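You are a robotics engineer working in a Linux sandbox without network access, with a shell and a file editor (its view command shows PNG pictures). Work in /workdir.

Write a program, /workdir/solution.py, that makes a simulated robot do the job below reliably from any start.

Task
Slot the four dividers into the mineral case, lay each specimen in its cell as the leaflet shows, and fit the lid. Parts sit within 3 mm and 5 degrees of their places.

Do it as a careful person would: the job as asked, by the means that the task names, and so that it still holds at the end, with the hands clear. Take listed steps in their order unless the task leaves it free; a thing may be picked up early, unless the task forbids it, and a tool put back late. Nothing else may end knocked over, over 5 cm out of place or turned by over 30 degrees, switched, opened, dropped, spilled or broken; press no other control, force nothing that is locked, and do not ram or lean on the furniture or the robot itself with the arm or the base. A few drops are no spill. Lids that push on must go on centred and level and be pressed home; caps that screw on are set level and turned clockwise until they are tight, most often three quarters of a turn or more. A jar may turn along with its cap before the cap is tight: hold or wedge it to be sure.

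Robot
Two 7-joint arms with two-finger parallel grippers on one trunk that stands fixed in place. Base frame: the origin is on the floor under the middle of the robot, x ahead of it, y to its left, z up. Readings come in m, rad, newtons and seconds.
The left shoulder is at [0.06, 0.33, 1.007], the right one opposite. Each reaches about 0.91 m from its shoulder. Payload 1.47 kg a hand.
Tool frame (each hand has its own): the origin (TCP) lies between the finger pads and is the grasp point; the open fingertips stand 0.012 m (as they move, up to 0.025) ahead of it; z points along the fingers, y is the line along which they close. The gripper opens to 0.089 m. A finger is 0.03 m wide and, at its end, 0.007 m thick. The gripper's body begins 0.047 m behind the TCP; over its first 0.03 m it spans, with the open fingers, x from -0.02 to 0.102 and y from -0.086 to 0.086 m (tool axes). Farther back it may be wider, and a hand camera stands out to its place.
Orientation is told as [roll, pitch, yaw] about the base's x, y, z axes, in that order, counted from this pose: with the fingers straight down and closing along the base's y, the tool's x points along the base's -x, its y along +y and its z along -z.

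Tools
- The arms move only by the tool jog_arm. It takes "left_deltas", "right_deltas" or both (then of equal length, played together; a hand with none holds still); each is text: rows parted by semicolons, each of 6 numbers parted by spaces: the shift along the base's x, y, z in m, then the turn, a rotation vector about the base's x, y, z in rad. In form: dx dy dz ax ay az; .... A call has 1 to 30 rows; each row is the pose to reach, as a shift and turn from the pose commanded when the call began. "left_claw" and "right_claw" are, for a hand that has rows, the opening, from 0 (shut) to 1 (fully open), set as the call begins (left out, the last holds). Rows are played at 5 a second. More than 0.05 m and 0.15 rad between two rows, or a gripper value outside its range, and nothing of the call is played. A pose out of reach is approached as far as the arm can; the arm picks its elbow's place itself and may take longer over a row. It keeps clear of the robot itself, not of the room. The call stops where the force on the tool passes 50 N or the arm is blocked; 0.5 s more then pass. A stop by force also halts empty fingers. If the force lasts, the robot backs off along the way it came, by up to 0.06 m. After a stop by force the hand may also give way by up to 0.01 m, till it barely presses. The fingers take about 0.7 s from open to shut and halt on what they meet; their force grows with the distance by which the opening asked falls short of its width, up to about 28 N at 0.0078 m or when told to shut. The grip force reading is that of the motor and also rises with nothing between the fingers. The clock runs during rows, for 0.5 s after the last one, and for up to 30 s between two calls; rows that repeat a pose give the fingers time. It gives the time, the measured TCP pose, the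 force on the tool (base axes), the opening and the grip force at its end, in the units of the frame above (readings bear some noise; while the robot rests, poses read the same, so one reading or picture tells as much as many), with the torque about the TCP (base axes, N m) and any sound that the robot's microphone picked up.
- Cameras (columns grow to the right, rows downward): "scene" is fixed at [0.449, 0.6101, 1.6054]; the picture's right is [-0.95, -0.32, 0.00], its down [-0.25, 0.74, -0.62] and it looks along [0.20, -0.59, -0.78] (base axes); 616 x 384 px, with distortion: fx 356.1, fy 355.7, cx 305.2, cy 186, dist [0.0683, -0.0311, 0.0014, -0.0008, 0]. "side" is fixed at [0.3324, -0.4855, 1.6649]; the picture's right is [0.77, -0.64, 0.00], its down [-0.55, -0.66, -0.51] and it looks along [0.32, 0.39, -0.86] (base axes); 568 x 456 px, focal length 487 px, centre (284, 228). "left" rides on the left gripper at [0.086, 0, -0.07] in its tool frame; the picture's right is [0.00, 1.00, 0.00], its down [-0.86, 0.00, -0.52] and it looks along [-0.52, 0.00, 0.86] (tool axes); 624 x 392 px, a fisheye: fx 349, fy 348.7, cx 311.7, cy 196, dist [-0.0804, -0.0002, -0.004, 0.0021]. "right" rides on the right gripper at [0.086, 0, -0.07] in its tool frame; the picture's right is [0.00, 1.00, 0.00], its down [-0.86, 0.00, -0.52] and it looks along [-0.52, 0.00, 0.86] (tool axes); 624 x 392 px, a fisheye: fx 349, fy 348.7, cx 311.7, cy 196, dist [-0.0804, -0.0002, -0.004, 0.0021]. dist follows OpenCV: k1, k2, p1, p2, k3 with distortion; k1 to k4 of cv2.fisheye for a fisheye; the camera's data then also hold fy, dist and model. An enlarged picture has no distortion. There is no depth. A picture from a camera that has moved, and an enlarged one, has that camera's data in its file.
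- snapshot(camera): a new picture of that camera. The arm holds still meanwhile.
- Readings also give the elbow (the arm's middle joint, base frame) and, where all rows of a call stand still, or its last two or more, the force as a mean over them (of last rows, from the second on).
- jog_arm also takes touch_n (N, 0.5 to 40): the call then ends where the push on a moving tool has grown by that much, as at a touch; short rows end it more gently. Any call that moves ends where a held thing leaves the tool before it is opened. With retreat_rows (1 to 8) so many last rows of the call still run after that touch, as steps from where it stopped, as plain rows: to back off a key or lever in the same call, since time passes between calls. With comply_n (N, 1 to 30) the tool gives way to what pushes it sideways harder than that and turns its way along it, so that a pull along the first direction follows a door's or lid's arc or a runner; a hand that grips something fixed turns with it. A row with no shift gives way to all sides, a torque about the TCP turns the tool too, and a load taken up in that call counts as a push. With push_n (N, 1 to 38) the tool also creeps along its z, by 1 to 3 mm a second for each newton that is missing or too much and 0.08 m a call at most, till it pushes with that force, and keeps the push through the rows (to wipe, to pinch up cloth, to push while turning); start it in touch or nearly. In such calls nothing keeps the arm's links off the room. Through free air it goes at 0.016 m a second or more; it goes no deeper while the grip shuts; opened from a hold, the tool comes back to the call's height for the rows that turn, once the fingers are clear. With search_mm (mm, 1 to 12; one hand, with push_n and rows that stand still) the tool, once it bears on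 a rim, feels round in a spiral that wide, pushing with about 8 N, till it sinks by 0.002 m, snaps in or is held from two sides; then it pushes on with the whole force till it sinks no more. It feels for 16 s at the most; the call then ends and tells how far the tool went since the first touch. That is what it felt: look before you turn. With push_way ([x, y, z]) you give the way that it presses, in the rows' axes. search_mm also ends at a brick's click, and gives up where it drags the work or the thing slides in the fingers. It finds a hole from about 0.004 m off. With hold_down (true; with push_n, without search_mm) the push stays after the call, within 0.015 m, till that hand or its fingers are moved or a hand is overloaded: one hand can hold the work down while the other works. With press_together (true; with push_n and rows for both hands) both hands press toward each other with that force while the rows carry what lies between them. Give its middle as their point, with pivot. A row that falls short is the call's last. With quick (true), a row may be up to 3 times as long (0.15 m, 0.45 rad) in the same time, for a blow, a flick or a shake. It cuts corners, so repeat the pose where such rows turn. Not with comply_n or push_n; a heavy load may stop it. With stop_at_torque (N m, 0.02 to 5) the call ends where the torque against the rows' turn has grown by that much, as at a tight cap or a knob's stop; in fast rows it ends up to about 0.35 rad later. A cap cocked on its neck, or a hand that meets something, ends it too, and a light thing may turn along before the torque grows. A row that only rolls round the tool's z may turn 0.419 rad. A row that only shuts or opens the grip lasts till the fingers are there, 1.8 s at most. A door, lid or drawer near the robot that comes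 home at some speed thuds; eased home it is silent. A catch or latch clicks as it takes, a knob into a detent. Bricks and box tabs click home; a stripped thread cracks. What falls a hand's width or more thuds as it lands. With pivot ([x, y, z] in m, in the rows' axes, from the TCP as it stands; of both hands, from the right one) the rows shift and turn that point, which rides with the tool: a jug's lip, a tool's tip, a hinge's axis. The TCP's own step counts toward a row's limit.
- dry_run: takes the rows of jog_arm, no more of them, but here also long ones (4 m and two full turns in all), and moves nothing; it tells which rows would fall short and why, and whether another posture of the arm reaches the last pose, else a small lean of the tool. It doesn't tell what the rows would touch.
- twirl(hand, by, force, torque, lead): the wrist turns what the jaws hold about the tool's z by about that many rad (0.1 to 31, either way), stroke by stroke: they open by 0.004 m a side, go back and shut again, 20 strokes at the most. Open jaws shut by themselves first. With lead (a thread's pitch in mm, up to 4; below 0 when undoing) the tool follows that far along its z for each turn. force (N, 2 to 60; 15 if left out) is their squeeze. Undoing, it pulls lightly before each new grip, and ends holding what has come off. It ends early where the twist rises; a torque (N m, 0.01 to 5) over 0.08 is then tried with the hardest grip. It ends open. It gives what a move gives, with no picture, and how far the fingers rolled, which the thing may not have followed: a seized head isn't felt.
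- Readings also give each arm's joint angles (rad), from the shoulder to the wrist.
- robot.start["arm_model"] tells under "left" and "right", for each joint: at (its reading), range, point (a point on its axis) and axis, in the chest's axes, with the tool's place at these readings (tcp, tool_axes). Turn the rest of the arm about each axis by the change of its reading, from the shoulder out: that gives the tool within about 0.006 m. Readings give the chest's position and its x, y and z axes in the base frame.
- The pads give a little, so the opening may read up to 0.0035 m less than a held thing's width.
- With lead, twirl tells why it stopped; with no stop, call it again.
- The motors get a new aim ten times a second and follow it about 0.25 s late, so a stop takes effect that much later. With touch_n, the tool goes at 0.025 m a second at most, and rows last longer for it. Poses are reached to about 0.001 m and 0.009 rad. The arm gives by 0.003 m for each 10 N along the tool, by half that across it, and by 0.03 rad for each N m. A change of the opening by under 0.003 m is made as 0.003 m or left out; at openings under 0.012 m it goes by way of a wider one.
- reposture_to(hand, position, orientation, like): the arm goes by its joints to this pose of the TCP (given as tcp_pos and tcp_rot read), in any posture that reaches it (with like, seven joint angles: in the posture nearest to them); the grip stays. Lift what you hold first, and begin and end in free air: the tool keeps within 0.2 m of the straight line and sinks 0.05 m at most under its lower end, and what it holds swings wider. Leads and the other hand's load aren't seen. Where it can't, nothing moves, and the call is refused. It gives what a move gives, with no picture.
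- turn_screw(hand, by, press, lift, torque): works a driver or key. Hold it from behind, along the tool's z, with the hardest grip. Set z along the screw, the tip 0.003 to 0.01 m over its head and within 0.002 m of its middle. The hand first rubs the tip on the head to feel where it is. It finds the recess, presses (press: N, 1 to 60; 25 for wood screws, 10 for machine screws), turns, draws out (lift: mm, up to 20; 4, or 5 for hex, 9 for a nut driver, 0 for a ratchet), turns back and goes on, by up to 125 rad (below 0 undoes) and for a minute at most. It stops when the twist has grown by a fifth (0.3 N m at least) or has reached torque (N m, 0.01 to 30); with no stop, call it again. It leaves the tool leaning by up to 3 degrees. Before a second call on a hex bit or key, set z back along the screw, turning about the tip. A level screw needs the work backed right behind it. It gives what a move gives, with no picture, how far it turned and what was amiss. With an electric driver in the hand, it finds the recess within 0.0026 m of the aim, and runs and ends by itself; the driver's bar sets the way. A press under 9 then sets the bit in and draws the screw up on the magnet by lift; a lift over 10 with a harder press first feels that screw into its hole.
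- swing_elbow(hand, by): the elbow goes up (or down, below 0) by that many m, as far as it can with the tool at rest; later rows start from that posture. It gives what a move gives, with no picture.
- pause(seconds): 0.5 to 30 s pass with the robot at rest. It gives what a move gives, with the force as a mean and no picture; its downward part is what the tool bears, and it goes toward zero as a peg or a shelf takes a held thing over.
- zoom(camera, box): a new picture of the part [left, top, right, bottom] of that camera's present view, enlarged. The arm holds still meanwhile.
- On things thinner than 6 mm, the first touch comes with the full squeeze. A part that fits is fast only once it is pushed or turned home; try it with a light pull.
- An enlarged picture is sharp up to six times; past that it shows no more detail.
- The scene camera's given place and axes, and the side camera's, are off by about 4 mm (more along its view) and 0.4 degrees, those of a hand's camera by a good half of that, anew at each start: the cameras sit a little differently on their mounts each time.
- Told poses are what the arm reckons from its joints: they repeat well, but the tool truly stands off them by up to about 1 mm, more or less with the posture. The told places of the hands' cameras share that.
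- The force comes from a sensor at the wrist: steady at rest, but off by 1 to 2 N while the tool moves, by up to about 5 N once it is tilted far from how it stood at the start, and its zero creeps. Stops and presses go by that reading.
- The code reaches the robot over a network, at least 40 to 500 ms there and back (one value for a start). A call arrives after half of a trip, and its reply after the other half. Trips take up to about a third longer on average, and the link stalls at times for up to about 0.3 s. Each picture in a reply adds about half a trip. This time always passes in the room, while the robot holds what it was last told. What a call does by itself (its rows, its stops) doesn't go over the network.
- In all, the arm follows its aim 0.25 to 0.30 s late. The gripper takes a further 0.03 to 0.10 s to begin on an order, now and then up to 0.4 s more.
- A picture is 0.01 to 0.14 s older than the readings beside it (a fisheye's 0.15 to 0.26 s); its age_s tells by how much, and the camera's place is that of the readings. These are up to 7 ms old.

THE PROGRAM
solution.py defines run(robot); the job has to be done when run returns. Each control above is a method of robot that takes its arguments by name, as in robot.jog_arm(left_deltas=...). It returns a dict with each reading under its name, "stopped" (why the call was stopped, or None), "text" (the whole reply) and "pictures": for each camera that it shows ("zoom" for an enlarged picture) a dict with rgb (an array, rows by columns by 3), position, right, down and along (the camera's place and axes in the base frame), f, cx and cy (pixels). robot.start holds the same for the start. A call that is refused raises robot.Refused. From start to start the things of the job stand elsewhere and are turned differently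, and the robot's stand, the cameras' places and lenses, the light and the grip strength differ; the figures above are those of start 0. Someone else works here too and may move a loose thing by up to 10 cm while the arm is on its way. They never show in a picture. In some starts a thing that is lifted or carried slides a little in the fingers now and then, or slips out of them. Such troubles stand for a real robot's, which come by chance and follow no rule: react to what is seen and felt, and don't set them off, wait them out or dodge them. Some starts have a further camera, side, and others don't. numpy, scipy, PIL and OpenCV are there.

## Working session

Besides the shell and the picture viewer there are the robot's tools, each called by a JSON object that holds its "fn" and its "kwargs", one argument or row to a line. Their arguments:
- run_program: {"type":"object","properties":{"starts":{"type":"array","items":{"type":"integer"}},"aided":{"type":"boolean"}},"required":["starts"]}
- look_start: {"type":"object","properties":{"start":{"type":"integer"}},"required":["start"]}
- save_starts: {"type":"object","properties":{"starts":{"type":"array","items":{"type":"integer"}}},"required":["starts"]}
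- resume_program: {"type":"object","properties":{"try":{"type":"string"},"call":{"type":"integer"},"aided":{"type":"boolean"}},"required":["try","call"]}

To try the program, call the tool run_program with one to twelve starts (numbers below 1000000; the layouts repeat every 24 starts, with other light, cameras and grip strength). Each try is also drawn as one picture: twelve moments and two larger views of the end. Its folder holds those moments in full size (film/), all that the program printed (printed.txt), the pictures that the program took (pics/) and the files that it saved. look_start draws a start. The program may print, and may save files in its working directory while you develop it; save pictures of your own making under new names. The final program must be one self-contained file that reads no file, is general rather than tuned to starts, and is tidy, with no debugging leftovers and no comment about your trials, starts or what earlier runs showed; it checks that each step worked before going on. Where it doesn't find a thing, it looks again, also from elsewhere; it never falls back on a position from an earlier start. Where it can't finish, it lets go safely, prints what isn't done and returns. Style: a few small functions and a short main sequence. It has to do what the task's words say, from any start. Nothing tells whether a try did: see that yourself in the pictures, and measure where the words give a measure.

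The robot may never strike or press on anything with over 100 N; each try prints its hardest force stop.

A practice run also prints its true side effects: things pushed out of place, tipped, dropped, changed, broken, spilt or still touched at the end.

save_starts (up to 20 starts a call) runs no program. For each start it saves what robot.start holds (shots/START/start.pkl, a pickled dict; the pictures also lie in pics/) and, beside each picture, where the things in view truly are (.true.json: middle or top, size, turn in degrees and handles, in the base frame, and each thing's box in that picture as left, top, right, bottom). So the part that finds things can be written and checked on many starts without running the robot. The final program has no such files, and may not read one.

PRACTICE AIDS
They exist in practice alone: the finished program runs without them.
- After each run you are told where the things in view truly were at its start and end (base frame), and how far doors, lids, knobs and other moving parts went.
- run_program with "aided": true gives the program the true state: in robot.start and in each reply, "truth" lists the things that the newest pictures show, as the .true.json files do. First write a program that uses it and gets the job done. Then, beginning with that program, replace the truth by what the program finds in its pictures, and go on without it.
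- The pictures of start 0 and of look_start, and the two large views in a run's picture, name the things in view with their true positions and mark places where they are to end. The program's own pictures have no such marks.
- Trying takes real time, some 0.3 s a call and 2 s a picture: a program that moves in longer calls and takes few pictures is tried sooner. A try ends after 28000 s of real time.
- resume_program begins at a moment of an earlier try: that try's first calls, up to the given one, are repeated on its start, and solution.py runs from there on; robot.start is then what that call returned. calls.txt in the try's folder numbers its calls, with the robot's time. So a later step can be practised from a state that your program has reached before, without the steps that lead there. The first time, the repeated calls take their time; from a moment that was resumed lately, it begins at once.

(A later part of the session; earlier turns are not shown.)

```bash
cd /workdir && cat src/view.py; cat tmp/dev.py tmp/dev2.py tmp/x1.py tmp/x3.py tmp/mkres.py tmp/fake.py tmp/t1.py
```

```text
# ---------------------------------------------------------------- pictures

def camera_pose(picture):
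    axes = Rotation.from_matrix(np.c_[picture["right"], picture["down"], picture["along"]])
    return pose(picture["position"], axes.as_rotvec())


def shade(colour):
    """Colours as two hue terms and a brightness, each in units of how much it varies with the light."""
    red, green, blue = np.moveaxis(np.log(np.add(colour, 12.0)), -1, 0)
    return np.stack([(red - green) / 0.1, (blue - green) / 0.1, (red + green + blue) / 0.8], -1)


def likeness(colour, light=1):
    """For each of the known colours, how likely it is that a pixel shows it; the specimens may also glare."""
    known, glossy = np.array(list(COLOURS.values())), np.isin(list(COLOURS), list(SPECIMENS))
    chance = sum(weight * (1 + ((shade(colour)[..., None, :] - shade(lit)) ** 2).sum(-1) / 4) ** -4
                 for lit, weight in ((light * known, 1), (np.minimum(1.5 * known, 255), 0.4 * glossy)))
    return dict(zip(COLOURS, np.moveaxis(chance / chance.sum(-1, keepdims=True), -1, 0)))


def sample(image, pixels, beyond=0):
    """An image's values at a 2-d array of pixels."""
    return cv2.remap(image, np.float32(pixels), None, cv2.INTER_LINEAR, borderValue=beyond)


class View:
    """An undistorted picture with the pose of its camera and the fingers that stand in it."""

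    def __init__(self, picture, mount, hand):
        self.camera, self.hand = camera_pose(picture) @ mount, hand
        self.f, self.centre = picture["f"], np.array([picture["cx"], picture["cy"]]) - 0.5
        self.rgb = cv2.GaussianBlur(picture["rgb"].astype(np.float32), (0, 0), 0.8)
        self.free = np.ones(self.rgb.shape[:2], np.uint8)

    def pixels(self, points):
        seen = (points - self.camera[:3, 3]) @ self.camera[:3, :3]
        return seen[..., :2] / np.maximum(seen[..., 2:], 1e-3) * self.f + self.centre

    def scale(self, point):
        """Pixels per metre at a point."""
        return self.f / norm(point - self.camera[:3, 3])

    def past(self, solids, points=None):
        """This view without the fingers and these solids, or just those that may hide these points."""
        view = copy(self)
        view.free = self.free.copy()
        for corners in self.hand + solids:
            planes = faces(corners)
            if points is None or (np.vstack([points, self.camera[:3, 3]]) @ planes[:, :3].T + planes[:, 3]).min(0).max() < -0.003:
                hull = cv2.convexHull(self.pixels(corners).clip(-2e4, 2e4).astype(np.int32))
                cv2.fillConvexPoly(view.free, hull, 0)
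                cv2.polylines(view.free, [hull], True, 0, int(0.003 * self.scale(corners.mean(0))) + 1)
        return view

    def colours(self, pixels):
        """The colours at a 2-d array of pixels, and which of them can be seen."""
        return sample(self.rgb, pixels), sample(self.free, pixels) > 0

    def line_gaps(self, point):
        """For each pixel, how far it is from a long straight edge, at the scale of things near a point."""
        blank, scale = np.ones_like(self.free), self.scale(point)
        for channel in (0, 2):
            lines = cv2.createLineSegmentDetector(quant=1.0).detect(np.uint8(80 * np.log(self.rgb[..., channel] + 12) - 195))[0]
            cv2.polylines(blank, [np.int32(16 * ends) for ends in lines.reshape(-1, 2, 2) if norm(ends[0] - ends[1]) > 0.02 * scale], False, 0, shift=4)
        return cv2.distanceTransform(blank, cv2.DIST_L2, 3) / scale

    def tangents(self, pixels, normals):
        """The planes through the camera that touch an outline at these pixels: normals and offsets."""
        across = np.c_[normals, -((pixels - self.centre) * normals).sum(1) / self.f] @ self.camera[:3, :3].T
        across /= norm(across, axis=1, keepdims=True)
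        return np.c_[across, across @ self.camera[:3, 3]]


def creases(corners, eye):
    """Both ends of the sharp edges that a convex body shows to the eye within its outline."""
    hull = ConvexHull(corners)
    front, normals, beside = hull.equations @ np.r_[eye, 1] > 0, hull.equations[:, :3], hull.neighbors
    sharp = (normals[:, None] * normals[beside]).sum(2) < 0.93
    face, corner = np.nonzero(sharp & front[:, None] & front[beside] & (beside > np.arange(len(front))[:, None]))
    return corners[hull.simplices[face[:, None], (corner[:, None] + (1, 2)) % 3]]


def outline(view, T, corners, creased):
    """Points along a convex body's outline in the picture, and its creases if asked: with pixels and normals."""
    ring = corners[cv2.convexHull(np.float32(view.pixels(put(T, corners))), returnPoints=False)[:, 0]]
    lines = np.stack([ring, np.roll(ring, -1, 0)], 1)
    if creased:
        lines = np.r_[lines, creases(corners, put(inv(T), view.camera[:3, 3]))]
    sides = np.diff(view.pixels(put(T, lines)), axis=1)[:, 0]
    lengths = norm(sides, axis=1)
    counts = np.clip(1.5 * np.sqrt(lengths) - 2, 0, 40).astype(int)
    side = np.repeat(np.arange(len(lines)), counts)
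    share = np.concatenate([(np.arange(n) + 1) / (n + 1) for n in counts])[:, None]
    points = lines[side, 0] * (1 - share) + lines[side, 1] * share
    return points, view.pixels(put(T, points)), sides[side, ::-1] * [1, -1] / lengths[side, None]


def edges(view, T, corners, tint, reach):
    """Search across a body's outline for where its tint ends; without a tint, for any edge, at its creases too.

    Gives the outline's points, the pixels found for them, the normals and how clear each edge is (below 0: hidden).
    """
    points, pixels, normals = outline(view, T, corners, tint is None)
    if not len(points):
        return points, pixels, normals, np.zeros(0)
    n, rows = int(np.clip(reach * view.scale(put(T, corners).mean(0)), 2, 60)) + 5, np.arange(len(points))
    colour, seen = view.colours(pixels[:, None] + np.arange(-n, n + 1)[:, None] * normals[:, None])
    level = uniform_filter1d(np.log(colour + 12), 3, axis=1)
    change = level[:, :-8] - level[:, 8:]
    drop = np.clip(3 * norm(change, axis=2) if tint is None else change @ tint, 0, 1) * seen[:, :-8] * seen[:, 8:]
    steep = norm(colour[:, 3:-5] - colour[:, 5:-3], axis=2)
    at = (np.sqrt(steep) * drop)[:, 1:-1].argmax(1) + 1
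    for _ in range(2):
        at = np.clip(at + np.argmax([steep[rows, at + i] for i in (-1, 0, 1)], 0) - 1, 1, 2 * n - 9)
    before, peak, after = (steep[rows, at + i] for i in (-1, 0, 1))
    fine = np.clip((after - before) / np.maximum(2 * (2 * peak - before - after), 1e-6), -1, 1)
    found = pixels + (at + fine + 4 - n)[:, None] * normals
    return points, found, normals, np.where(seen[:, n - 5:n + 6].all(1), drop[rows, at], -1)


def fit(views, T, marks, slack, reaches):
    """Move the pose T until the outlines of its marks, (corners, tint), lie on edges in the views.

    slack is how far T may be off, as shifts along and turns about its own axes; the cameras of all but
    the last view may be a little off too. Gives the pose and the share of outline that is borne out.
    """
    start, slack = T, np.r_[slack, np.full(3 * len(views) - 3, 0.0005), 0, 0, 0]
    step, shifts = 0 * slack, np.zeros((len(views), 3))
    for reach in reaches:
        rows = []
        for index, view in enumerate(views):
            for corners, tint in marks(T, view.camera[:3, 3]) if callable(marks) else marks:
                points, found, normals, clear = edges(view, nudge(T, shifts[index]), corners, tint, reach)
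                rows.append(np.c_[points, view.tangents(found, normals), clear, np.full(len(clear), index)])
        rows = np.vstack(rows)
        points, across, (offset, clear, index) = rows[:, :3], rows[:, 3:6], rows[:, 6:].T
        if (clear > 0).sum() < 12:
            return start, 0.0
        own = (np.eye(len(views))[index.astype(int), :, None] * across[:, None]).reshape(len(points), -1)
        for _ in range(4):
            miss = (put(T, points) * across).sum(1) + own @ shifts.ravel() - offset
            slope = np.c_[across @ start[:3, :3], np.cross(points, across @ T[:3, :3]), own] * slack
            weight = (clear > 0.3) * clear / (1 + (miss / (reach / 4)) ** 2) ** 2 / (reach / 2) ** 2
            step -= np.linalg.solve(slope.T * weight @ slope + np.eye(len(step)), slope.T @ (weight * miss) + step)
            shift, turn, *shifts = (step * slack).reshape(-1, 3)
            T, shifts = start @ pose(shift, turn), np.array(shifts)
    return T, np.mean((abs(miss) < reach / 2) & (clear > 0.3)) / max(np.mean(clear >= 0), 0.4)


def ring(size, width, weight):
    """A stencil of four strips along the inside of a rectangle's sides."""
    return [(np.ptp(bar, axis=0)[:2], bar.mean(0)[:2], weight / 4) for bar in frame((*size, 0), width, 0)]


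def match(chart, stencil, yaw, step):
    """Slide a turned stencil of weighted rectangles, (size, middle, weight), over a chart."""
    half = int(max(norm(np.abs(middle) + np.divide(size, 2)) for size, middle, _ in stencil) / step) + 1
    cells, kernel = np.dstack(np.mgrid[-half:half + 1, -half:half + 1]) * step @ pose(turn=yaw * UP)[:2, :2], 0
    for size, middle, weight in stencil:
        mask = np.clip((np.divide(size, 2) - abs(cells - middle)) / step + 0.5, 0, 1).prod(-1)
        kernel = kernel + weight * mask / mask.sum()
    return cv2.filter2D(np.float32(chart), -1, kernel, borderType=cv2.BORDER_REPLICATE)


class Chart:
    """Several views laid together as one map of the table's colours, seen from straight above."""
    step = 0.002
    cells = np.stack(np.meshgrid(np.arange(0.44, 0.94, step), np.arange(-0.72, 0.66, step), [BOARD + 0.018],
                                 indexing="ij"), -1)[:, :, 0]

    def __init__(self, views):
        self.maps, total = dict.fromkeys(COLOURS, 0), 0
        for view in views:
            colour, seen = view.past([]).colours(view.pixels(self.cells))
            shown = colour[seen & (self.cells[..., 0] < 0.84)]
            board = np.median(shown[np.argsort(shown[:, 0] - shown[:, 2])[:len(shown) // 8]], axis=0)
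            weight = seen / norm(self.cells - view.camera[:3, 3], axis=2) ** 16
            self.maps = {name: self.maps[name] + weight * like for name, like in likeness(colour, np.clip(board / COLOURS["board"], 0.7, 1.4)).items()}
            total = total + weight
        nearest = tuple(distance_transform_edt(total == 0, return_indices=True)[1])
        self.maps = {name: like[nearest] / total[nearest] for name, like in self.maps.items()}

    def under(self, solids):
        """Which cells lie under or close beside these solids."""
        mask = np.zeros(self.cells.shape[:2], np.uint8)
        for corners in solids:
            cv2.fillConvexPoly(mask, cv2.convexHull(np.int32((corners - self.cells[0, 0])[:, 1::-1] / self.step)), 1)
        return cv2.dilate(mask, np.ones((7, 7)))

    def find(self, part, chance):
        """The pose at which all of a part's stencils match best, weighed by each cell's chance, or None."""
        chart = sum(self.maps[name] for name in part.colours)
        scores = chance * np.array([np.min([match(chart, stencil, yaw, self.step) for stencil in part.stencils], 0)
                                    for yaw in part.yaws])
        turn, row, column = np.unravel_index(scores.argmax(), scores.shape)
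        if scores.max() > 0.05:
            return pose([*self.cells[row, column, :2], BOARD + part.height], part.yaws[turn] * UP)
        return None
# ---- development scaffolding
import pickle, time as _time
np.set_printoptions(suppress=True, linewidth=200)
_logf = open('log.txt', 'w'); _print = print
def log(*a): _print(*a, file=_logf, flush=True)
def print(*a): _print(*a); log('>>', *a)
TAG = ['v']; _count = [0]; LAST = {'calls': 0, 'truth': {}}
def _truth(reply):
    LAST['calls'] += 1
    if 'truth' in reply: LAST['truth'] = reply['truth']
_read = Arm.read
def _r(self, reply):
    LAST['reply'] = reply; self.reply = reply
    if reply is not self.robot.start: _truth(reply)
    return _read(self, reply)
Arm.read = _r
def _z(self, frame):
    self.zreply = self.robot.zoom(camera=self.side, box=frame)
    _truth(self.zreply)
    return self.zreply['pictures']['zoom']
Arm.zoom = _z
_look = Arm.look
def _l(self, point=None, span=None):
    v = _look(self, point, span); log('   c%d look' % LAST['calls'], _count[0] + 1, TAG[0])
    p = dict(self.zreply['pictures']['zoom']); rgb = p.pop('rgb')
    p.update(png=cv2.imencode('.png', rgb[:, :, ::-1])[1], tool=self.pose, width=self.width, mount=self.mount, side=self.side, tag=TAG[0], point=np.array(point), truth=self.zreply.get('truth'))
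    _count[0] += 1; v.name = '%03d_%s' % (_count[0], TAG[0])
    pickle.dump(p, open(v.name + '.pkl', 'wb'))
    return v
Arm.look = _l
_jog = Arm.jog
def _j(self, poses, width=None, **how):
    out = _jog(self, poses, width, **how); r = self.reply; T = poses[-1]
    extra = [l[:160] for l in r["text"].split("\n") if not l.startswith(("left_", "right_", "chest", "time_s", "truth")) and "allow a turn" not in l]
    log('   c%d t%.0f' % (LAST['calls'], r['time_s']), self.side[0], len(poses), T[:3, 3].round(4), attitude(T).round(2), 'err', ((self.pose - T)[:3, 3] * 1e3).round(1), (turn_of(self.pose @ inv(T)) * 1e3).round(0), 'F', r[self.side + '_ft_force'], 'w', self.width, r[self.side + '_grasp_force'], 'q', np.round(r[self.side + '_joint angles'], 1), {k: v for k, v in how.items()} or '', '' if out else 'SHORT', extra or '')
    return out
Arm.jog = _j

# ---- development scaffolding 2
def _fmt(T): return 'None' if T is None else '%s yaw %.1f tilt %.1f' % ((T[:3, 3] * 1e3).round(1), np.degrees(yaw_of(T)), np.degrees(np.arccos(min(1, T[2, 2]))))
def _true(part):
    t = LAST['truth']; t = t.get('things', []) if isinstance(t, dict) else t
    key = 'mineral' if part.name == 'case' else part.name.split(' ', 1)[-1]
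    c = [x for x in t if key in x['name']]
    if not c or part.pose is None: return ''
    x = min(c, key=lambda x: norm(np.array(x['centre']) - part.pose[:3, 3]))
    return 'TRUE %s yaw %s tilt %s' % (x['centre'], x['yaw'] + 90, x.get('tilt'))
def _wrap(cls, name, after, tag=None):
    f = getattr(cls, name)
    def g(self, *a, **k):
        old = TAG[0]
        if tag: TAG[0] = tag + ('_' + a[0].name.replace(' ', '')[:8] if a and hasattr(a[0], 'name') else '')
        t0 = _time.process_time(); out = f(self, *a, **k); TAG[0] = old
        s = after(self, out, *a, **k)
        if s: log(s, '(%.0fs)' % (_time.process_time() - t0))
        return out
    setattr(cls, name, g)
def _off(job, part):
    D = min((inv(job.case.pose @ p) @ part.pose for p in part.places), key=lambda D: norm(turn_of(D)))
    return 'off %s mm %s deg' % ((D[:3, 3] * 1e3).round(1), np.degrees(turn_of(D)).round(1))
def _dump(job):
    state = {t.name: t.pose for t in job.things + [job.board]}
    state.update(mounts=[a.mount for a in job.arms], holders=job.holders, seated=[t.name for t in job.done], looks=_count[0], truth=LAST['truth'])
    pickle.dump(state, open('state_%04d.pk' % _count[0], 'wb'))
_wrap(Part, 'best', lambda s, o, v, g, *k: '  best %s %s support %.2f d %s %s' % (s.name, _fmt(o[0]), o[1], ((o[0] - s.pose)[:3, 3] * 1e3).round(1), np.degrees(turn_of(o[0] @ inv(s.pose))).round(1)))
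_wrap(Specimen, 'measure', lambda s, o, v, *k: '  fit %s %s support %.2f' % (s.name, _fmt(o[0]), o[1]))
_wrap(Part, 'refine', lambda s, o, v, k: '  refine %s %s support %.2f d %s %s' % (s.name, _fmt(o[0]), o[1], ((o[0] - s.pose)[:3, 3] * 1e3).round(1), np.degrees(turn_of(o[0] @ inv(s.pose))).round(1)))
_wrap(Job, 'survey', lambda s, o: 'SURVEY ' + '; '.join('%s %s' % (t.name, None if t.pose is None else t.pose[:2, 3].round(3)) for t in s.things), 'survey')
_wrap(Job, 'sweep', lambda s, o: 'SWEEP', 'sweep')
_wrap(Job, 'calibrate', lambda s, o, a: 'CALIB %s %s %s %s case %s' % (a.side, o, (a.mount[:3, 3] * 1e3).round(1), (turn_of(a.mount) * 1e3).round(1), _fmt(s.case.pose)), 'calib')
_wrap(Job, 'measure', lambda s, o, p: (_dump(s), 'MEASURE %s %s %s %s %s' % (p.name, o, _fmt(p.pose), _true(p), _off(s, p) if hasattr(p, 'places') and s.inside(p.pose) else ''))[1], 'meas')
_wrap(Job, 'route', lambda s, o, p: 'ROUTE %s %s %s cost %.1f w %.1f+%.1f take %s hold %s' % (p.name, o.arm.side, 'seat' if s.inside(o.goal) else 'REST %s' % o.goal[:3, 3].round(3), o.cost, o.width * 1e3, (o.opening - o.width) * 1e3, attitude(p.pose @ o.take).round(2), attitude(o.goal @ o.hold).round(2)))
_wrap(Job, 'take', lambda s, o, p, m: 'TAKE %s %s width %.1f (%.1f)' % (p.name, o, m.arm.width * 1e3, m.width * 1e3), 'take')
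_wrap(Job, 'sight', lambda s, o, a: (_dump(s), 'SIGHT %s %s %s %s' % (a.load.name, o, _fmt(a.load.pose), _true(a.load)) if a.load else 'SIGHT lost')[1], 'sight')
_wrap(Job, 'aim', lambda s, o, a, g: '  aim None' if o is None else '  aim off %s gap %.1f' % (((inv(g) @ o @ a.grip)[:3, 3] * 1e3).round(1), clearance(hand(o[None], a.width + a.load.release), s.solids(a.load))[0] * 1e3))
_wrap(Arm, 'feel', lambda s, o, g, f, *k: '  feel %.0fN left %.1f' % (f, o * 1e3))
_wrap(Job, 'rake', lambda s, o, p: 'RAKE %s %s' % (p.name, _fmt(p.pose)))
_wrap(Job, 'put_down', lambda s, o, *a: 'PUTDOWN')
_wrap(Job, 'carry', lambda s, o, p, m: 'CARRY %s %s' % (p.name, _off(s, p)))
_wrap(Job, 'install', lambda s, o, p: (_dump(s), 'INSTALL %s %s call %d t %.0f' % (p.name, o, LAST['calls'], LAST['reply']['time_s']))[1])

_install = Job.install
_BUDGET = [260]
def _limited(self, part):
    self.limit = LAST['calls'] + _BUDGET[0]
    return _install(self, part)
Job.install = _limited
_locate = Job.locate
Job.locate = lambda self, part: LAST['calls'] < getattr(self, 'limit', 1e9) and _locate(self, part)

_DROPS = {}
_lay = Job.lay
def _drop(self, arm, goal):
    plan = _DROPS.get(arm.load.name)
    if not plan or not self.inside(goal): return _lay(self, arm, goal)
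    where = plan.pop(0); end = self.aim(arm, goal); part = arm.load
    if end is None: return False
    if np.ndim(where): mid = nudge(arm.over(end), (put(self.case.pose, (*where, 0)) - (end @ arm.grip)[:3, 3]) * (1, 1, 0))
    else: mid = blend(arm.over(arm.aim), arm.over(end), where)
    way = (mid - arm.aim)[:3, 3] * (1, 1, 0)
    self.use(arm).move(arm.over(arm.aim), mid)
    log('DROP', part.name, where, _fmt(part.pose))
    arm.open_to(arm.width + 0.014)
    arm.move(nudge(mid, 0.025 * way / norm(way) + 0.002 * UP), width=0)
    arm.open_to(0)
    return not arm.load
Job.lay = _drop

_BUDGET[0] = 330
def run(robot):
    job = resumed(robot)
    part = next(t for t in job.dividers + job.specimens + [job.lid] if t not in job.done)
    print(part.name, job.install(part))
    job.finish()

# ---- injected troubles
_BUDGET[0] = 420
_SHIFT = {}
_lay2 = Job.lay
def _shifted(self, arm, goal):
    d = _SHIFT.pop(arm.load.name, None) if self.inside(goal) else None
    if d is not None:
        place = inv(self.case.pose) @ goal
        self.settle(nudge(self.case.pose, (*d[:2], 0), d[2] * UP)); goal = self.case.pose @ place
        log('SHIFT case', d)
    return _lay2(self, arm, goal)
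Job.lay = _shifted
_carry = Job.carry
def _moved(self, part, move):
    d = _SHIFT.pop('take ' + part.name, None)
    if d is not None:
        part.pose = nudge(part.pose, (*d[:2], 0), d[2] * UP); log('SHIFT', part.name, d)
    return _carry(self, part, move)
Job.carry = _moved
_run = run
def run(robot):
    rng = np.random.default_rng(int(abs(robot.start['left_tcp_pos'][0] + robot.start['pictures']['scene']['position'][0]) * 1e5))
    names = ["far long divider", "near long divider", "left short divider", "right short divider"]; stones = list(SPECIMENS)
    _DROPS[names[rng.integers(4)]] = [rng.uniform(0.05, 1)]
    for k in rng.choice(9, 2, replace=False): _DROPS[stones[k]] = [rng.uniform(0.6, 1)]
    if rng.random() < 0.5: _DROPS['lid'] = [rng.uniform(0.1, 1)]
    def shift():
        a, r = rng.uniform(0, 6.28), rng.uniform(0.01, 0.06)
        return np.array([0.4 * r * np.cos(a), r * np.sin(a), rng.uniform(-0.15, 0.15)]).round(3)
    every = names + stones + ['lid']
    _SHIFT[every[rng.integers(14)]] = shift()
    _SHIFT['take ' + every[rng.integers(14)]] = shift()
    print('plan', {k: np.round(v, 2).tolist() for k, v in _DROPS.items()}, {k: v.tolist() for k, v in _SHIFT.items()})
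    _run(robot)
"""mkres.py RUN:CALL ...: writes tmp/res.py with the job states of those runs at those calls"""
import sys,re,glob,pickle,base64
S={}
for a in sys.argv[1:]:
    run,call=a.split(':'); call=int(call); txt=open(f'/workdir/runs/{run}/log.txt').read()
    looks=[int(m[2]) for m in re.finditer(r'c(\d+) look (\d+)',txt) if int(m[1])<=call]
    f=[s for s in sorted(glob.glob(f'/workdir/runs/{run}/state_*.pk')) if int(s[-7:-3])<=max(looks)][-1]
    st=pickle.load(open(f,'rb')); st.pop('truth')
    t=[float(m[2]) for m in re.finditer(r'c(\d+) t(\d+) ',txt) if int(m[1])<=call][-1]
    print(f,t,st['seated']); S[t]=st
open('/workdir/tmp/res.py','w').write('''
import base64
_STATES = pickle.loads(base64.b64decode(%r))
class _Robot:
    def __init__(self, robot):
        self._r = robot; self.start = dict(robot.start)
        for k, v in robot.pause(seconds=0.5).items(): self.start[k] = v
        self.start['pictures'] = {s: robot.snapshot(camera=s)['pictures'][s] for s in ('left', 'right')}
    def __getattr__(self, k): return getattr(self._r, k)
def resumed(robot):
    job = Job(_Robot(robot)); _STATE = _STATES[min(_STATES, key=lambda t: abs(t - job.arms[0].robot.start['time_s']))]
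    for t in job.things + [job.board]: t.pose = _STATE[t.name]
    for a, m in zip(job.arms, _STATE['mounts']): a.mount = m
    job.holders = _STATE['holders'][:8]; job.case_known = True; job.anchor = job.case.pose
    for t in job.things:
        if t.name in _STATE['seated']: job.seat(t)
    return job
'''%base64.b64encode(pickle.dumps(S)))
exec(open('/workdir/tmp/bench.py').read())
def fake(run,n):
    f=[s for s in sorted(glob.glob(f'/workdir/runs/{run}/state_*.pk')) if int(s[-7:-3])<=n][-1] if n>0 else sorted(glob.glob(f'/workdir/runs/{run}/state_*.pk'))[n]
    j=restore(f); j.arms=[]; j.misses=0; j.case_known=True
    for side,sign in (('left',1),('right',-1)):
        a=Arm.__new__(Arm); a.side,a.sign,a.load,a.parked=side,sign,None,False; a.shoulder=np.array([0.06,0.33*sign,1.007]); j.arms.append(a)
    return j
def thing(j,name): return [t for t in j.things if t.name.startswith(name)][0]
def blockers(j,part,T,w):
    pts=hand(T[None],w); out=[]
    for t in [j.board]+j.things:
        if t is not part and t.pose is not None:
            g=clearance(pts,t.bodies())[0]
            if g<0.003: out.append((t.name,round(float(g)*1e3,1)))
    g=clearance(pts,j.holders)[0]
    return out+([('holders',round(float(g)*1e3,1))] if g<0.003 else [])
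exec(open('/workdir/tmp/fake.py').read())
for run,n,name in (('024_start34',-3,'right short'),('024_start30',75,'left short'),('024_start64',-3,'left short'),('024_start31',-3,'calcite'),('024_start33',-3,'sodalite')):
    j=fake(run,n); p=thing(j,name); print(run,fmt(p.pose))
    for k in range(3):
        t=time.time(); m=j.route(p); print('  route %.1f %s %s'%(m.cost,m.arm.side,fmt(m.goal)),attitude(p.pose@m.take).round(2),attitude(m.goal@m.hold).round(2),'%.0fs'%(time.time()-t))
        if m.cost<25:
            if m.goal[2,3]>0.85 or j.inside(m.goal): break
            p.pose=m.goal
        else:
            _,top,shift=max(j.tow(p,put(p.pose,h)) for h in p.handles()); m=j.plan(p,p.pose,[nudge(p.pose,shift)],kind=partial(presses,top))
            print('  rake',top.round(3),shift.round(3),m.cost,attitude(p.pose@m.take).round(2),(p.pose@m.take)[:3,3].round(3)); p.pose=m.goal
```

{"fn": "resume_program", "kwargs": {
  "try": "024_start31",
  "call": 599,
  "aided": true
}}

```text
start 31: the program ran to its end; ended at 2575 s after 165 calls; force stops 0; side effects: none; picture: runs/028_start31/film.png
truly, at the start (base frame, m): mineral case middle [0.675, -0.045, 0.767], turned -90.0 degrees; long divider middle [0.55, 0.22, 0.76], turned -90.0 degrees; short divider middle [0.77, -0.31, 0.76], turned -90.0 degrees; long divider middle [0.59, 0.22, 0.76], turned -90.0 degrees; short divider middle [0.81, -0.31, 0.76], turned -90.0 degrees; jasper specimen middle [0.716, -0.398, 0.759], turned -115.0 degrees; malachite specimen middle [0.564, -0.235, 0.759], turned -63.0 degrees; quartz specimen middle [0.701, -0.31, 0.759], turned -107.0 degrees; sodalite specimen middle [0.782, -0.445, 0.756], turned 29.0 degrees; sulphur specimen middle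 [0.724, -0.24, 0.759], turned 164.0 degrees; amethyst specimen middle [0.572, -0.412, 0.759], turned 172.0 degrees; rhodonite specimen middle [0.563, -0.31, 0.759], turned -104.0 degrees; obsidian specimen middle [0.641, -0.454, 0.751], turned 84.0 degrees; calcite specimen middle [0.667, -0.369, 0.759], turned 94.0 degrees; glazed case lid middle [0.754, 0.28, 0.764], turned 8.0 degrees; blue craft board middle [0.685, -0.045, 0.748], turned -90.0 degrees
truly, at the end (base frame, m): mineral case middle [0.675, -0.044, 0.767], turned -90.0 degrees; long divider middle [0.706, -0.044, 0.768], turned -90.0 degrees; short divider middle [0.676, -0.078, 0.768], turned -180.0 degrees; long divider middle [0.645, -0.044, 0.768], turned -90.0 degrees; short divider middle [0.676, -0.01, 0.768], turned -180.0 degrees; jasper specimen middle [0.739, 0.024, 0.767], turned -90.0 degrees; malachite specimen middle [0.738, -0.043, 0.767], turned -90.0 degrees; quartz specimen middle [0.738, -0.112, 0.767], turned -90.0 degrees; sodalite specimen middle [0.679, 0.025, 0.767], turned -90.0 degrees; sulphur specimen middle [0.679, -0.044, 0.767], turned -89.0 degrees; amethyst specimen middle [0.68, -0.112, 0.767], turned -90.0 degrees; rhodonite specimen middle [0.619, 0.024, 0.767], turned -90.0 degrees; obsidian specimen middle [0.617, -0.044, 0.767], turned -90.0 degrees; calcite specimen middle [0.619, -0.113, 0.767], turned -90.0 degrees; glazed case lid middle [0.754, 0.279, 0.764], turned 8.0 degrees
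calcite True
```

{"fn": "resume_program", "kwargs": {
  "try": "024_start33",
  "call": 412,
  "aided": true
}}

```text
start 33: the program ran to its end; ended at 1644 s after 112 calls; force stops 0; side effects: none; picture: runs/029_start33/film.png
truly, at the start (base frame, m): mineral case middle [0.674, 0.055, 0.767], turned -90.0 degrees; long divider middle [0.55, 0.32, 0.76], turned -90.0 degrees; short divider middle [0.77, -0.21, 0.76], turned -90.0 degrees; long divider middle [0.59, 0.32, 0.76], turned -90.0 degrees; short divider middle [0.81, -0.21, 0.76], turned -90.0 degrees; jasper specimen middle [0.569, -0.209, 0.759], turned 154.0 degrees; malachite specimen middle [0.564, -0.135, 0.759], turned -63.0 degrees; quartz specimen middle [0.692, -0.199, 0.759], turned -84.0 degrees; sodalite specimen middle [0.701, -0.283, 0.759], turned -113.0 degrees; sulphur specimen middle [0.668, -0.137, 0.759], turned -69.0 degrees; amethyst specimen middle [0.717, -0.353, 0.751], turned 33.0 degrees; rhodonite specimen middle [0.58, -0.266, 0.759], turned 103.0 degrees; obsidian specimen middle [0.622, -0.345, 0.756], turned 19.0 degrees; calcite specimen middle [0.63, -0.277, 0.759], turned -90.0 degrees; glazed case lid middle [0.73, 0.325, 0.764], turned -90.0 degrees
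truly, at the end (base frame, m): mineral case middle [0.673, 0.055, 0.767], turned -90.0 degrees; long divider middle [0.704, 0.055, 0.768], turned -90.0 degrees; short divider middle [0.673, 0.089, 0.768], turned 180.0 degrees; long divider middle [0.643, 0.055, 0.768], turned -90.0 degrees; short divider middle [0.673, 0.021, 0.768], turned 180.0 degrees; jasper specimen middle [0.737, 0.123, 0.767], turned -89.0 degrees; malachite specimen middle [0.736, 0.055, 0.767], turned -91.0 degrees; quartz specimen middle [0.736, -0.013, 0.767], turned -91.0 degrees; sodalite specimen middle [0.677, 0.123, 0.767], turned -90.0 degrees; sulphur specimen middle [0.665, -0.137, 0.759], turned -69.0 degrees; amethyst specimen middle [0.717, -0.353, 0.751], turned 33.0 degrees; rhodonite specimen middle [0.576, -0.266, 0.759], turned 103.0 degrees; obsidian specimen middle [0.622, -0.345, 0.755], turned 19.0 degrees; calcite specimen middle [0.627, -0.277, 0.759], turned -91.0 degrees; glazed case lid middle [0.729, 0.324, 0.764], turned -90.0 degrees
sodalite True
```

```bash
cd /workdir && cat tmp/hl.sh && grep -E "^(MEASURE|ROUTE|RAKE|TAKE|INSTALL|CARRY)" runs/025_start30/log.txt | cut -c1-220 | head -70
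```

```text
#!/bin/bash
# high-level log: hl.sh RUN FROM_PATTERN N
awk -v p="$2" '$0~p{f=1} f' /workdir/runs/$1/log.txt | grep -v '^   c\|^  best\|^  fit\|^  aim off\|^  refine [^c]\|^SWEEP' | grep -v '^  refine case.*support 0.[5-9].* d \[ *-\?[01]\.[0-9]* *-\?[01]\.' | sed 's/ divider//; s/  */ /g; s/\[ /[/g; s/ ([0-9]*s)//' | cut -c1-170 | head -${3:-60}
MEASURE left short divider True [ 824.1 -213.1  753. ] yaw -90.1 tilt 78.1 TRUE [0.825, -0.214, 0.754] yaw 0.0 tilt 68  (2s)
ROUTE left short divider right REST [0.637 0.    0.87 ] cost 1095.0 w 24.0+15.7 take [-1.57 -0.12  0.  ] hold [-3.14 -0.    0.79] (1s)
RAKE left short divider [ 812.3 -163.1  753. ] yaw -90.1 tilt 78.1 (4s)
MEASURE left short divider True [ 830.2 -195.7  750.8] yaw -88.6 tilt 90.2 TRUE [0.83, -0.196, 0.75] yaw 1.0 tilt 90  (2s)
ROUTE left short divider right REST [0.637 0.    0.87 ] cost 1043.8 w 24.0+11.5 take [1.6  0.09 0.01] hold [-0.    0.    0.79] (1s)
RAKE left short divider [ 812.6 -145.7  750.8] yaw -88.6 tilt 90.2 (4s)
MEASURE left short divider True [ 830.3 -170.   750.6] yaw -86.2 tilt 90.2 TRUE [0.83, -0.17, 0.75] yaw 4.0 tilt 90  (2s)
ROUTE left short divider right REST [0.637 0.    0.87 ] cost 1049.4 w 24.0+16.0 take [-1.51  0.09  0.01] hold [3.14 0.   0.79] (1s)
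RAKE left short divider [ 815.6 -120.   750.6] yaw -86.2 tilt 90.2 (3s)
MEASURE left short divider True [ 827.9 -135.3  750.7] yaw -83.6 tilt 90.3 TRUE [0.828, -0.136, 0.75] yaw 6.0 tilt 90  (2s)
ROUTE left short divider right REST [0.637 0.    0.87 ] cost 1055.1 w 24.0+14.4 take [1.68 0.09 0.01] hold [ 0.   -0.    0.79] (1s)
RAKE left short divider [819.1 -85.3 750.7] yaw -83.6 tilt 90.3 (4s)
MEASURE left short divider True [ 824.4 -101.7  750.4] yaw -83.5 tilt 90.4 TRUE [0.825, -0.102, 0.75] yaw 6.0 tilt 90  (2s)
ROUTE left short divider right REST [0.637 0.    0.87 ] cost 1056.9 w 24.0+16.0 take [1.69 0.09 0.04] hold [-0.01  0.03  0.79] (1s)
RAKE left short divider [818.5 -69.4 750.4] yaw -83.5 tilt 90.4 (5s)
MEASURE left short divider True [822.3 -80.1 750.6] yaw -83.4 tilt 90.3 TRUE [0.822, -0.08, 0.75] yaw 7.0 tilt 90  (2s)
ROUTE left short divider left REST [0.637 0.    0.87 ] cost 1056.6 w 24.0+16.0 take [-1.47  0.14 -0.39] hold [ 0.17  0.44 -0.74] (1s)
RAKE left short divider [819.3 -30.1 750.6] yaw -83.4 tilt 90.3 (4s)
MEASURE left short divider True [823.  -51.8 750.7] yaw -83.5 tilt 90.4 TRUE [0.823, -0.052, 0.75] yaw 6.0 tilt 90  (2s)
ROUTE left short divider left REST [0.637 0.    0.87 ] cost 1048.8 w 24.0+11.4 take [-1.48  0.14 -0.39] hold [ 0.17  0.44 -0.74] (1s)
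RAKE left short divider [817.2 -66.5 750.7] yaw -83.5 tilt 90.4 (4s)
MEASURE left short divider True [818.7 -63.5 750.8] yaw -82.8 tilt 90.4 TRUE [0.819, -0.064, 0.75] yaw 7.0 tilt 90  (2s)
ROUTE left short divider left REST [0.637 0.    0.87 ] cost 1046.5 w 24.0+15.9 take [ 1.68  0.14 -0.38] hold [-2.98  0.44 -0.74] (1s)
RAKE left short divider [818.7 -69.4 750.8] yaw -82.8 tilt 90.4 (4s)
MEASURE left short divider True [819.1 -68.7 750.8] yaw -82.3 tilt 90.3 TRUE [0.819, -0.069, 0.75] yaw 8.0 tilt 90  (2s)
ROUTE left short divider left REST [0.637 0.    0.87 ] cost 1047.2 w 24.0+15.3 take [ 1.69  0.14 -0.38] hold [-2.98  0.44 -0.74] (1s)
RAKE left short divider [801.5 -18.7 750.8] yaw -82.3 tilt 90.3 (4s)
MEASURE left short divider True [814.8 -41.1 750.6] yaw -82.1 tilt 90.3 TRUE [0.815, -0.041, 0.75] yaw 8.0 tilt 90  (2s)
ROUTE left short divider left REST [0.637 0.    0.87 ] cost 1037.8 w 24.0+14.3 take [-1.45  0.14 -0.33] hold [ 0.14  0.38 -0.75] (1s)
RAKE left short divider [820.7 -70.5 750.6] yaw -82.1 tilt 90.3 (5s)
MEASURE left short divider True [820.8 -64.6 750.4] yaw -82.0 tilt 90.4 TRUE [0.821, -0.065, 0.75] yaw 8.0 tilt 90  (2s)
ROUTE left short divider left REST [0.637 0.    0.87 ] cost 1046.6 w 24.0+16.0 take [ 1.69  0.15 -0.38] hold [-2.98  0.44 -0.74] (1s)
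RAKE left short divider [820.8 -70.5 750.4] yaw -82.0 tilt 90.4 (5s)
MEASURE left short divider True [820.6 -70.3 750.5] yaw -81.9 tilt 90.3 TRUE [0.821, -0.071, 0.75] yaw 8.0 tilt 90  (2s)
ROUTE left short divider left REST [0.637 0.    0.87 ] cost 1047.8 w 24.0+10.6 take [ 1.69  0.15 -0.38] hold [-2.97  0.44 -0.74] (1s)
RAKE left short divider [820.6 -70.3 750.5] yaw -81.9 tilt 90.3 (5s)
MEASURE left short divider True [820.5 -70.6 750.6] yaw -81.8 tilt 90.4 TRUE [0.821, -0.071, 0.75] yaw 8.0 tilt 90  (2s)
ROUTE left short divider left REST [0.637 0.    0.87 ] cost 1047.7 w 24.0+9.3 take [ 1.69  0.15 -0.38] hold [-2.97  0.44 -0.74] (1s)
RAKE left short divider [820.5 -70.6 750.6] yaw -81.8 tilt 90.4 (5s)
MEASURE left short divider True [820.  -70.6 750.5] yaw -81.7 tilt 90.3 TRUE [0.82, -0.071, 0.75] yaw 8.0 tilt 90  (2s)
ROUTE left short divider left REST [0.637 0.    0.87 ] cost 1046.9 w 24.0+14.5 take [-1.45  0.15 -0.38] hold [ 0.17  0.44 -0.74] (1s)
RAKE left short divider [820.  -70.6 750.5] yaw -81.7 tilt 90.3 (5s)
MEASURE left short divider True [820.1 -70.6 750.7] yaw -81.6 tilt 90.3 TRUE [0.82, -0.071, 0.75] yaw 8.0 tilt 90  (2s)
ROUTE left short divider left REST [0.637 0.    0.87 ] cost 1047.0 w 24.0+13.7 take [ 1.7   0.15 -0.38] hold [-2.98  0.44 -0.74] (1s)
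RAKE left short divider [820.1 -70.6 750.7] yaw -81.6 tilt 90.3 (5s)
MEASURE left short divider True [819.9 -70.6 750.7] yaw -81.6 tilt 90.4 TRUE [0.82, -0.071, 0.75] yaw 8.0 tilt 90  (2s)
ROUTE left short divider left REST [0.637 0.    0.87 ] cost 1046.3 w 24.0+15.8 take [-1.44  0.15 -0.37] hold [ 0.16  0.43 -0.74] (1s)
RAKE left short divider [819.9 -70.6 750.7] yaw -81.6 tilt 90.4 (4s)
INSTALL left short divider False call 201 t 1370 (120s)
```

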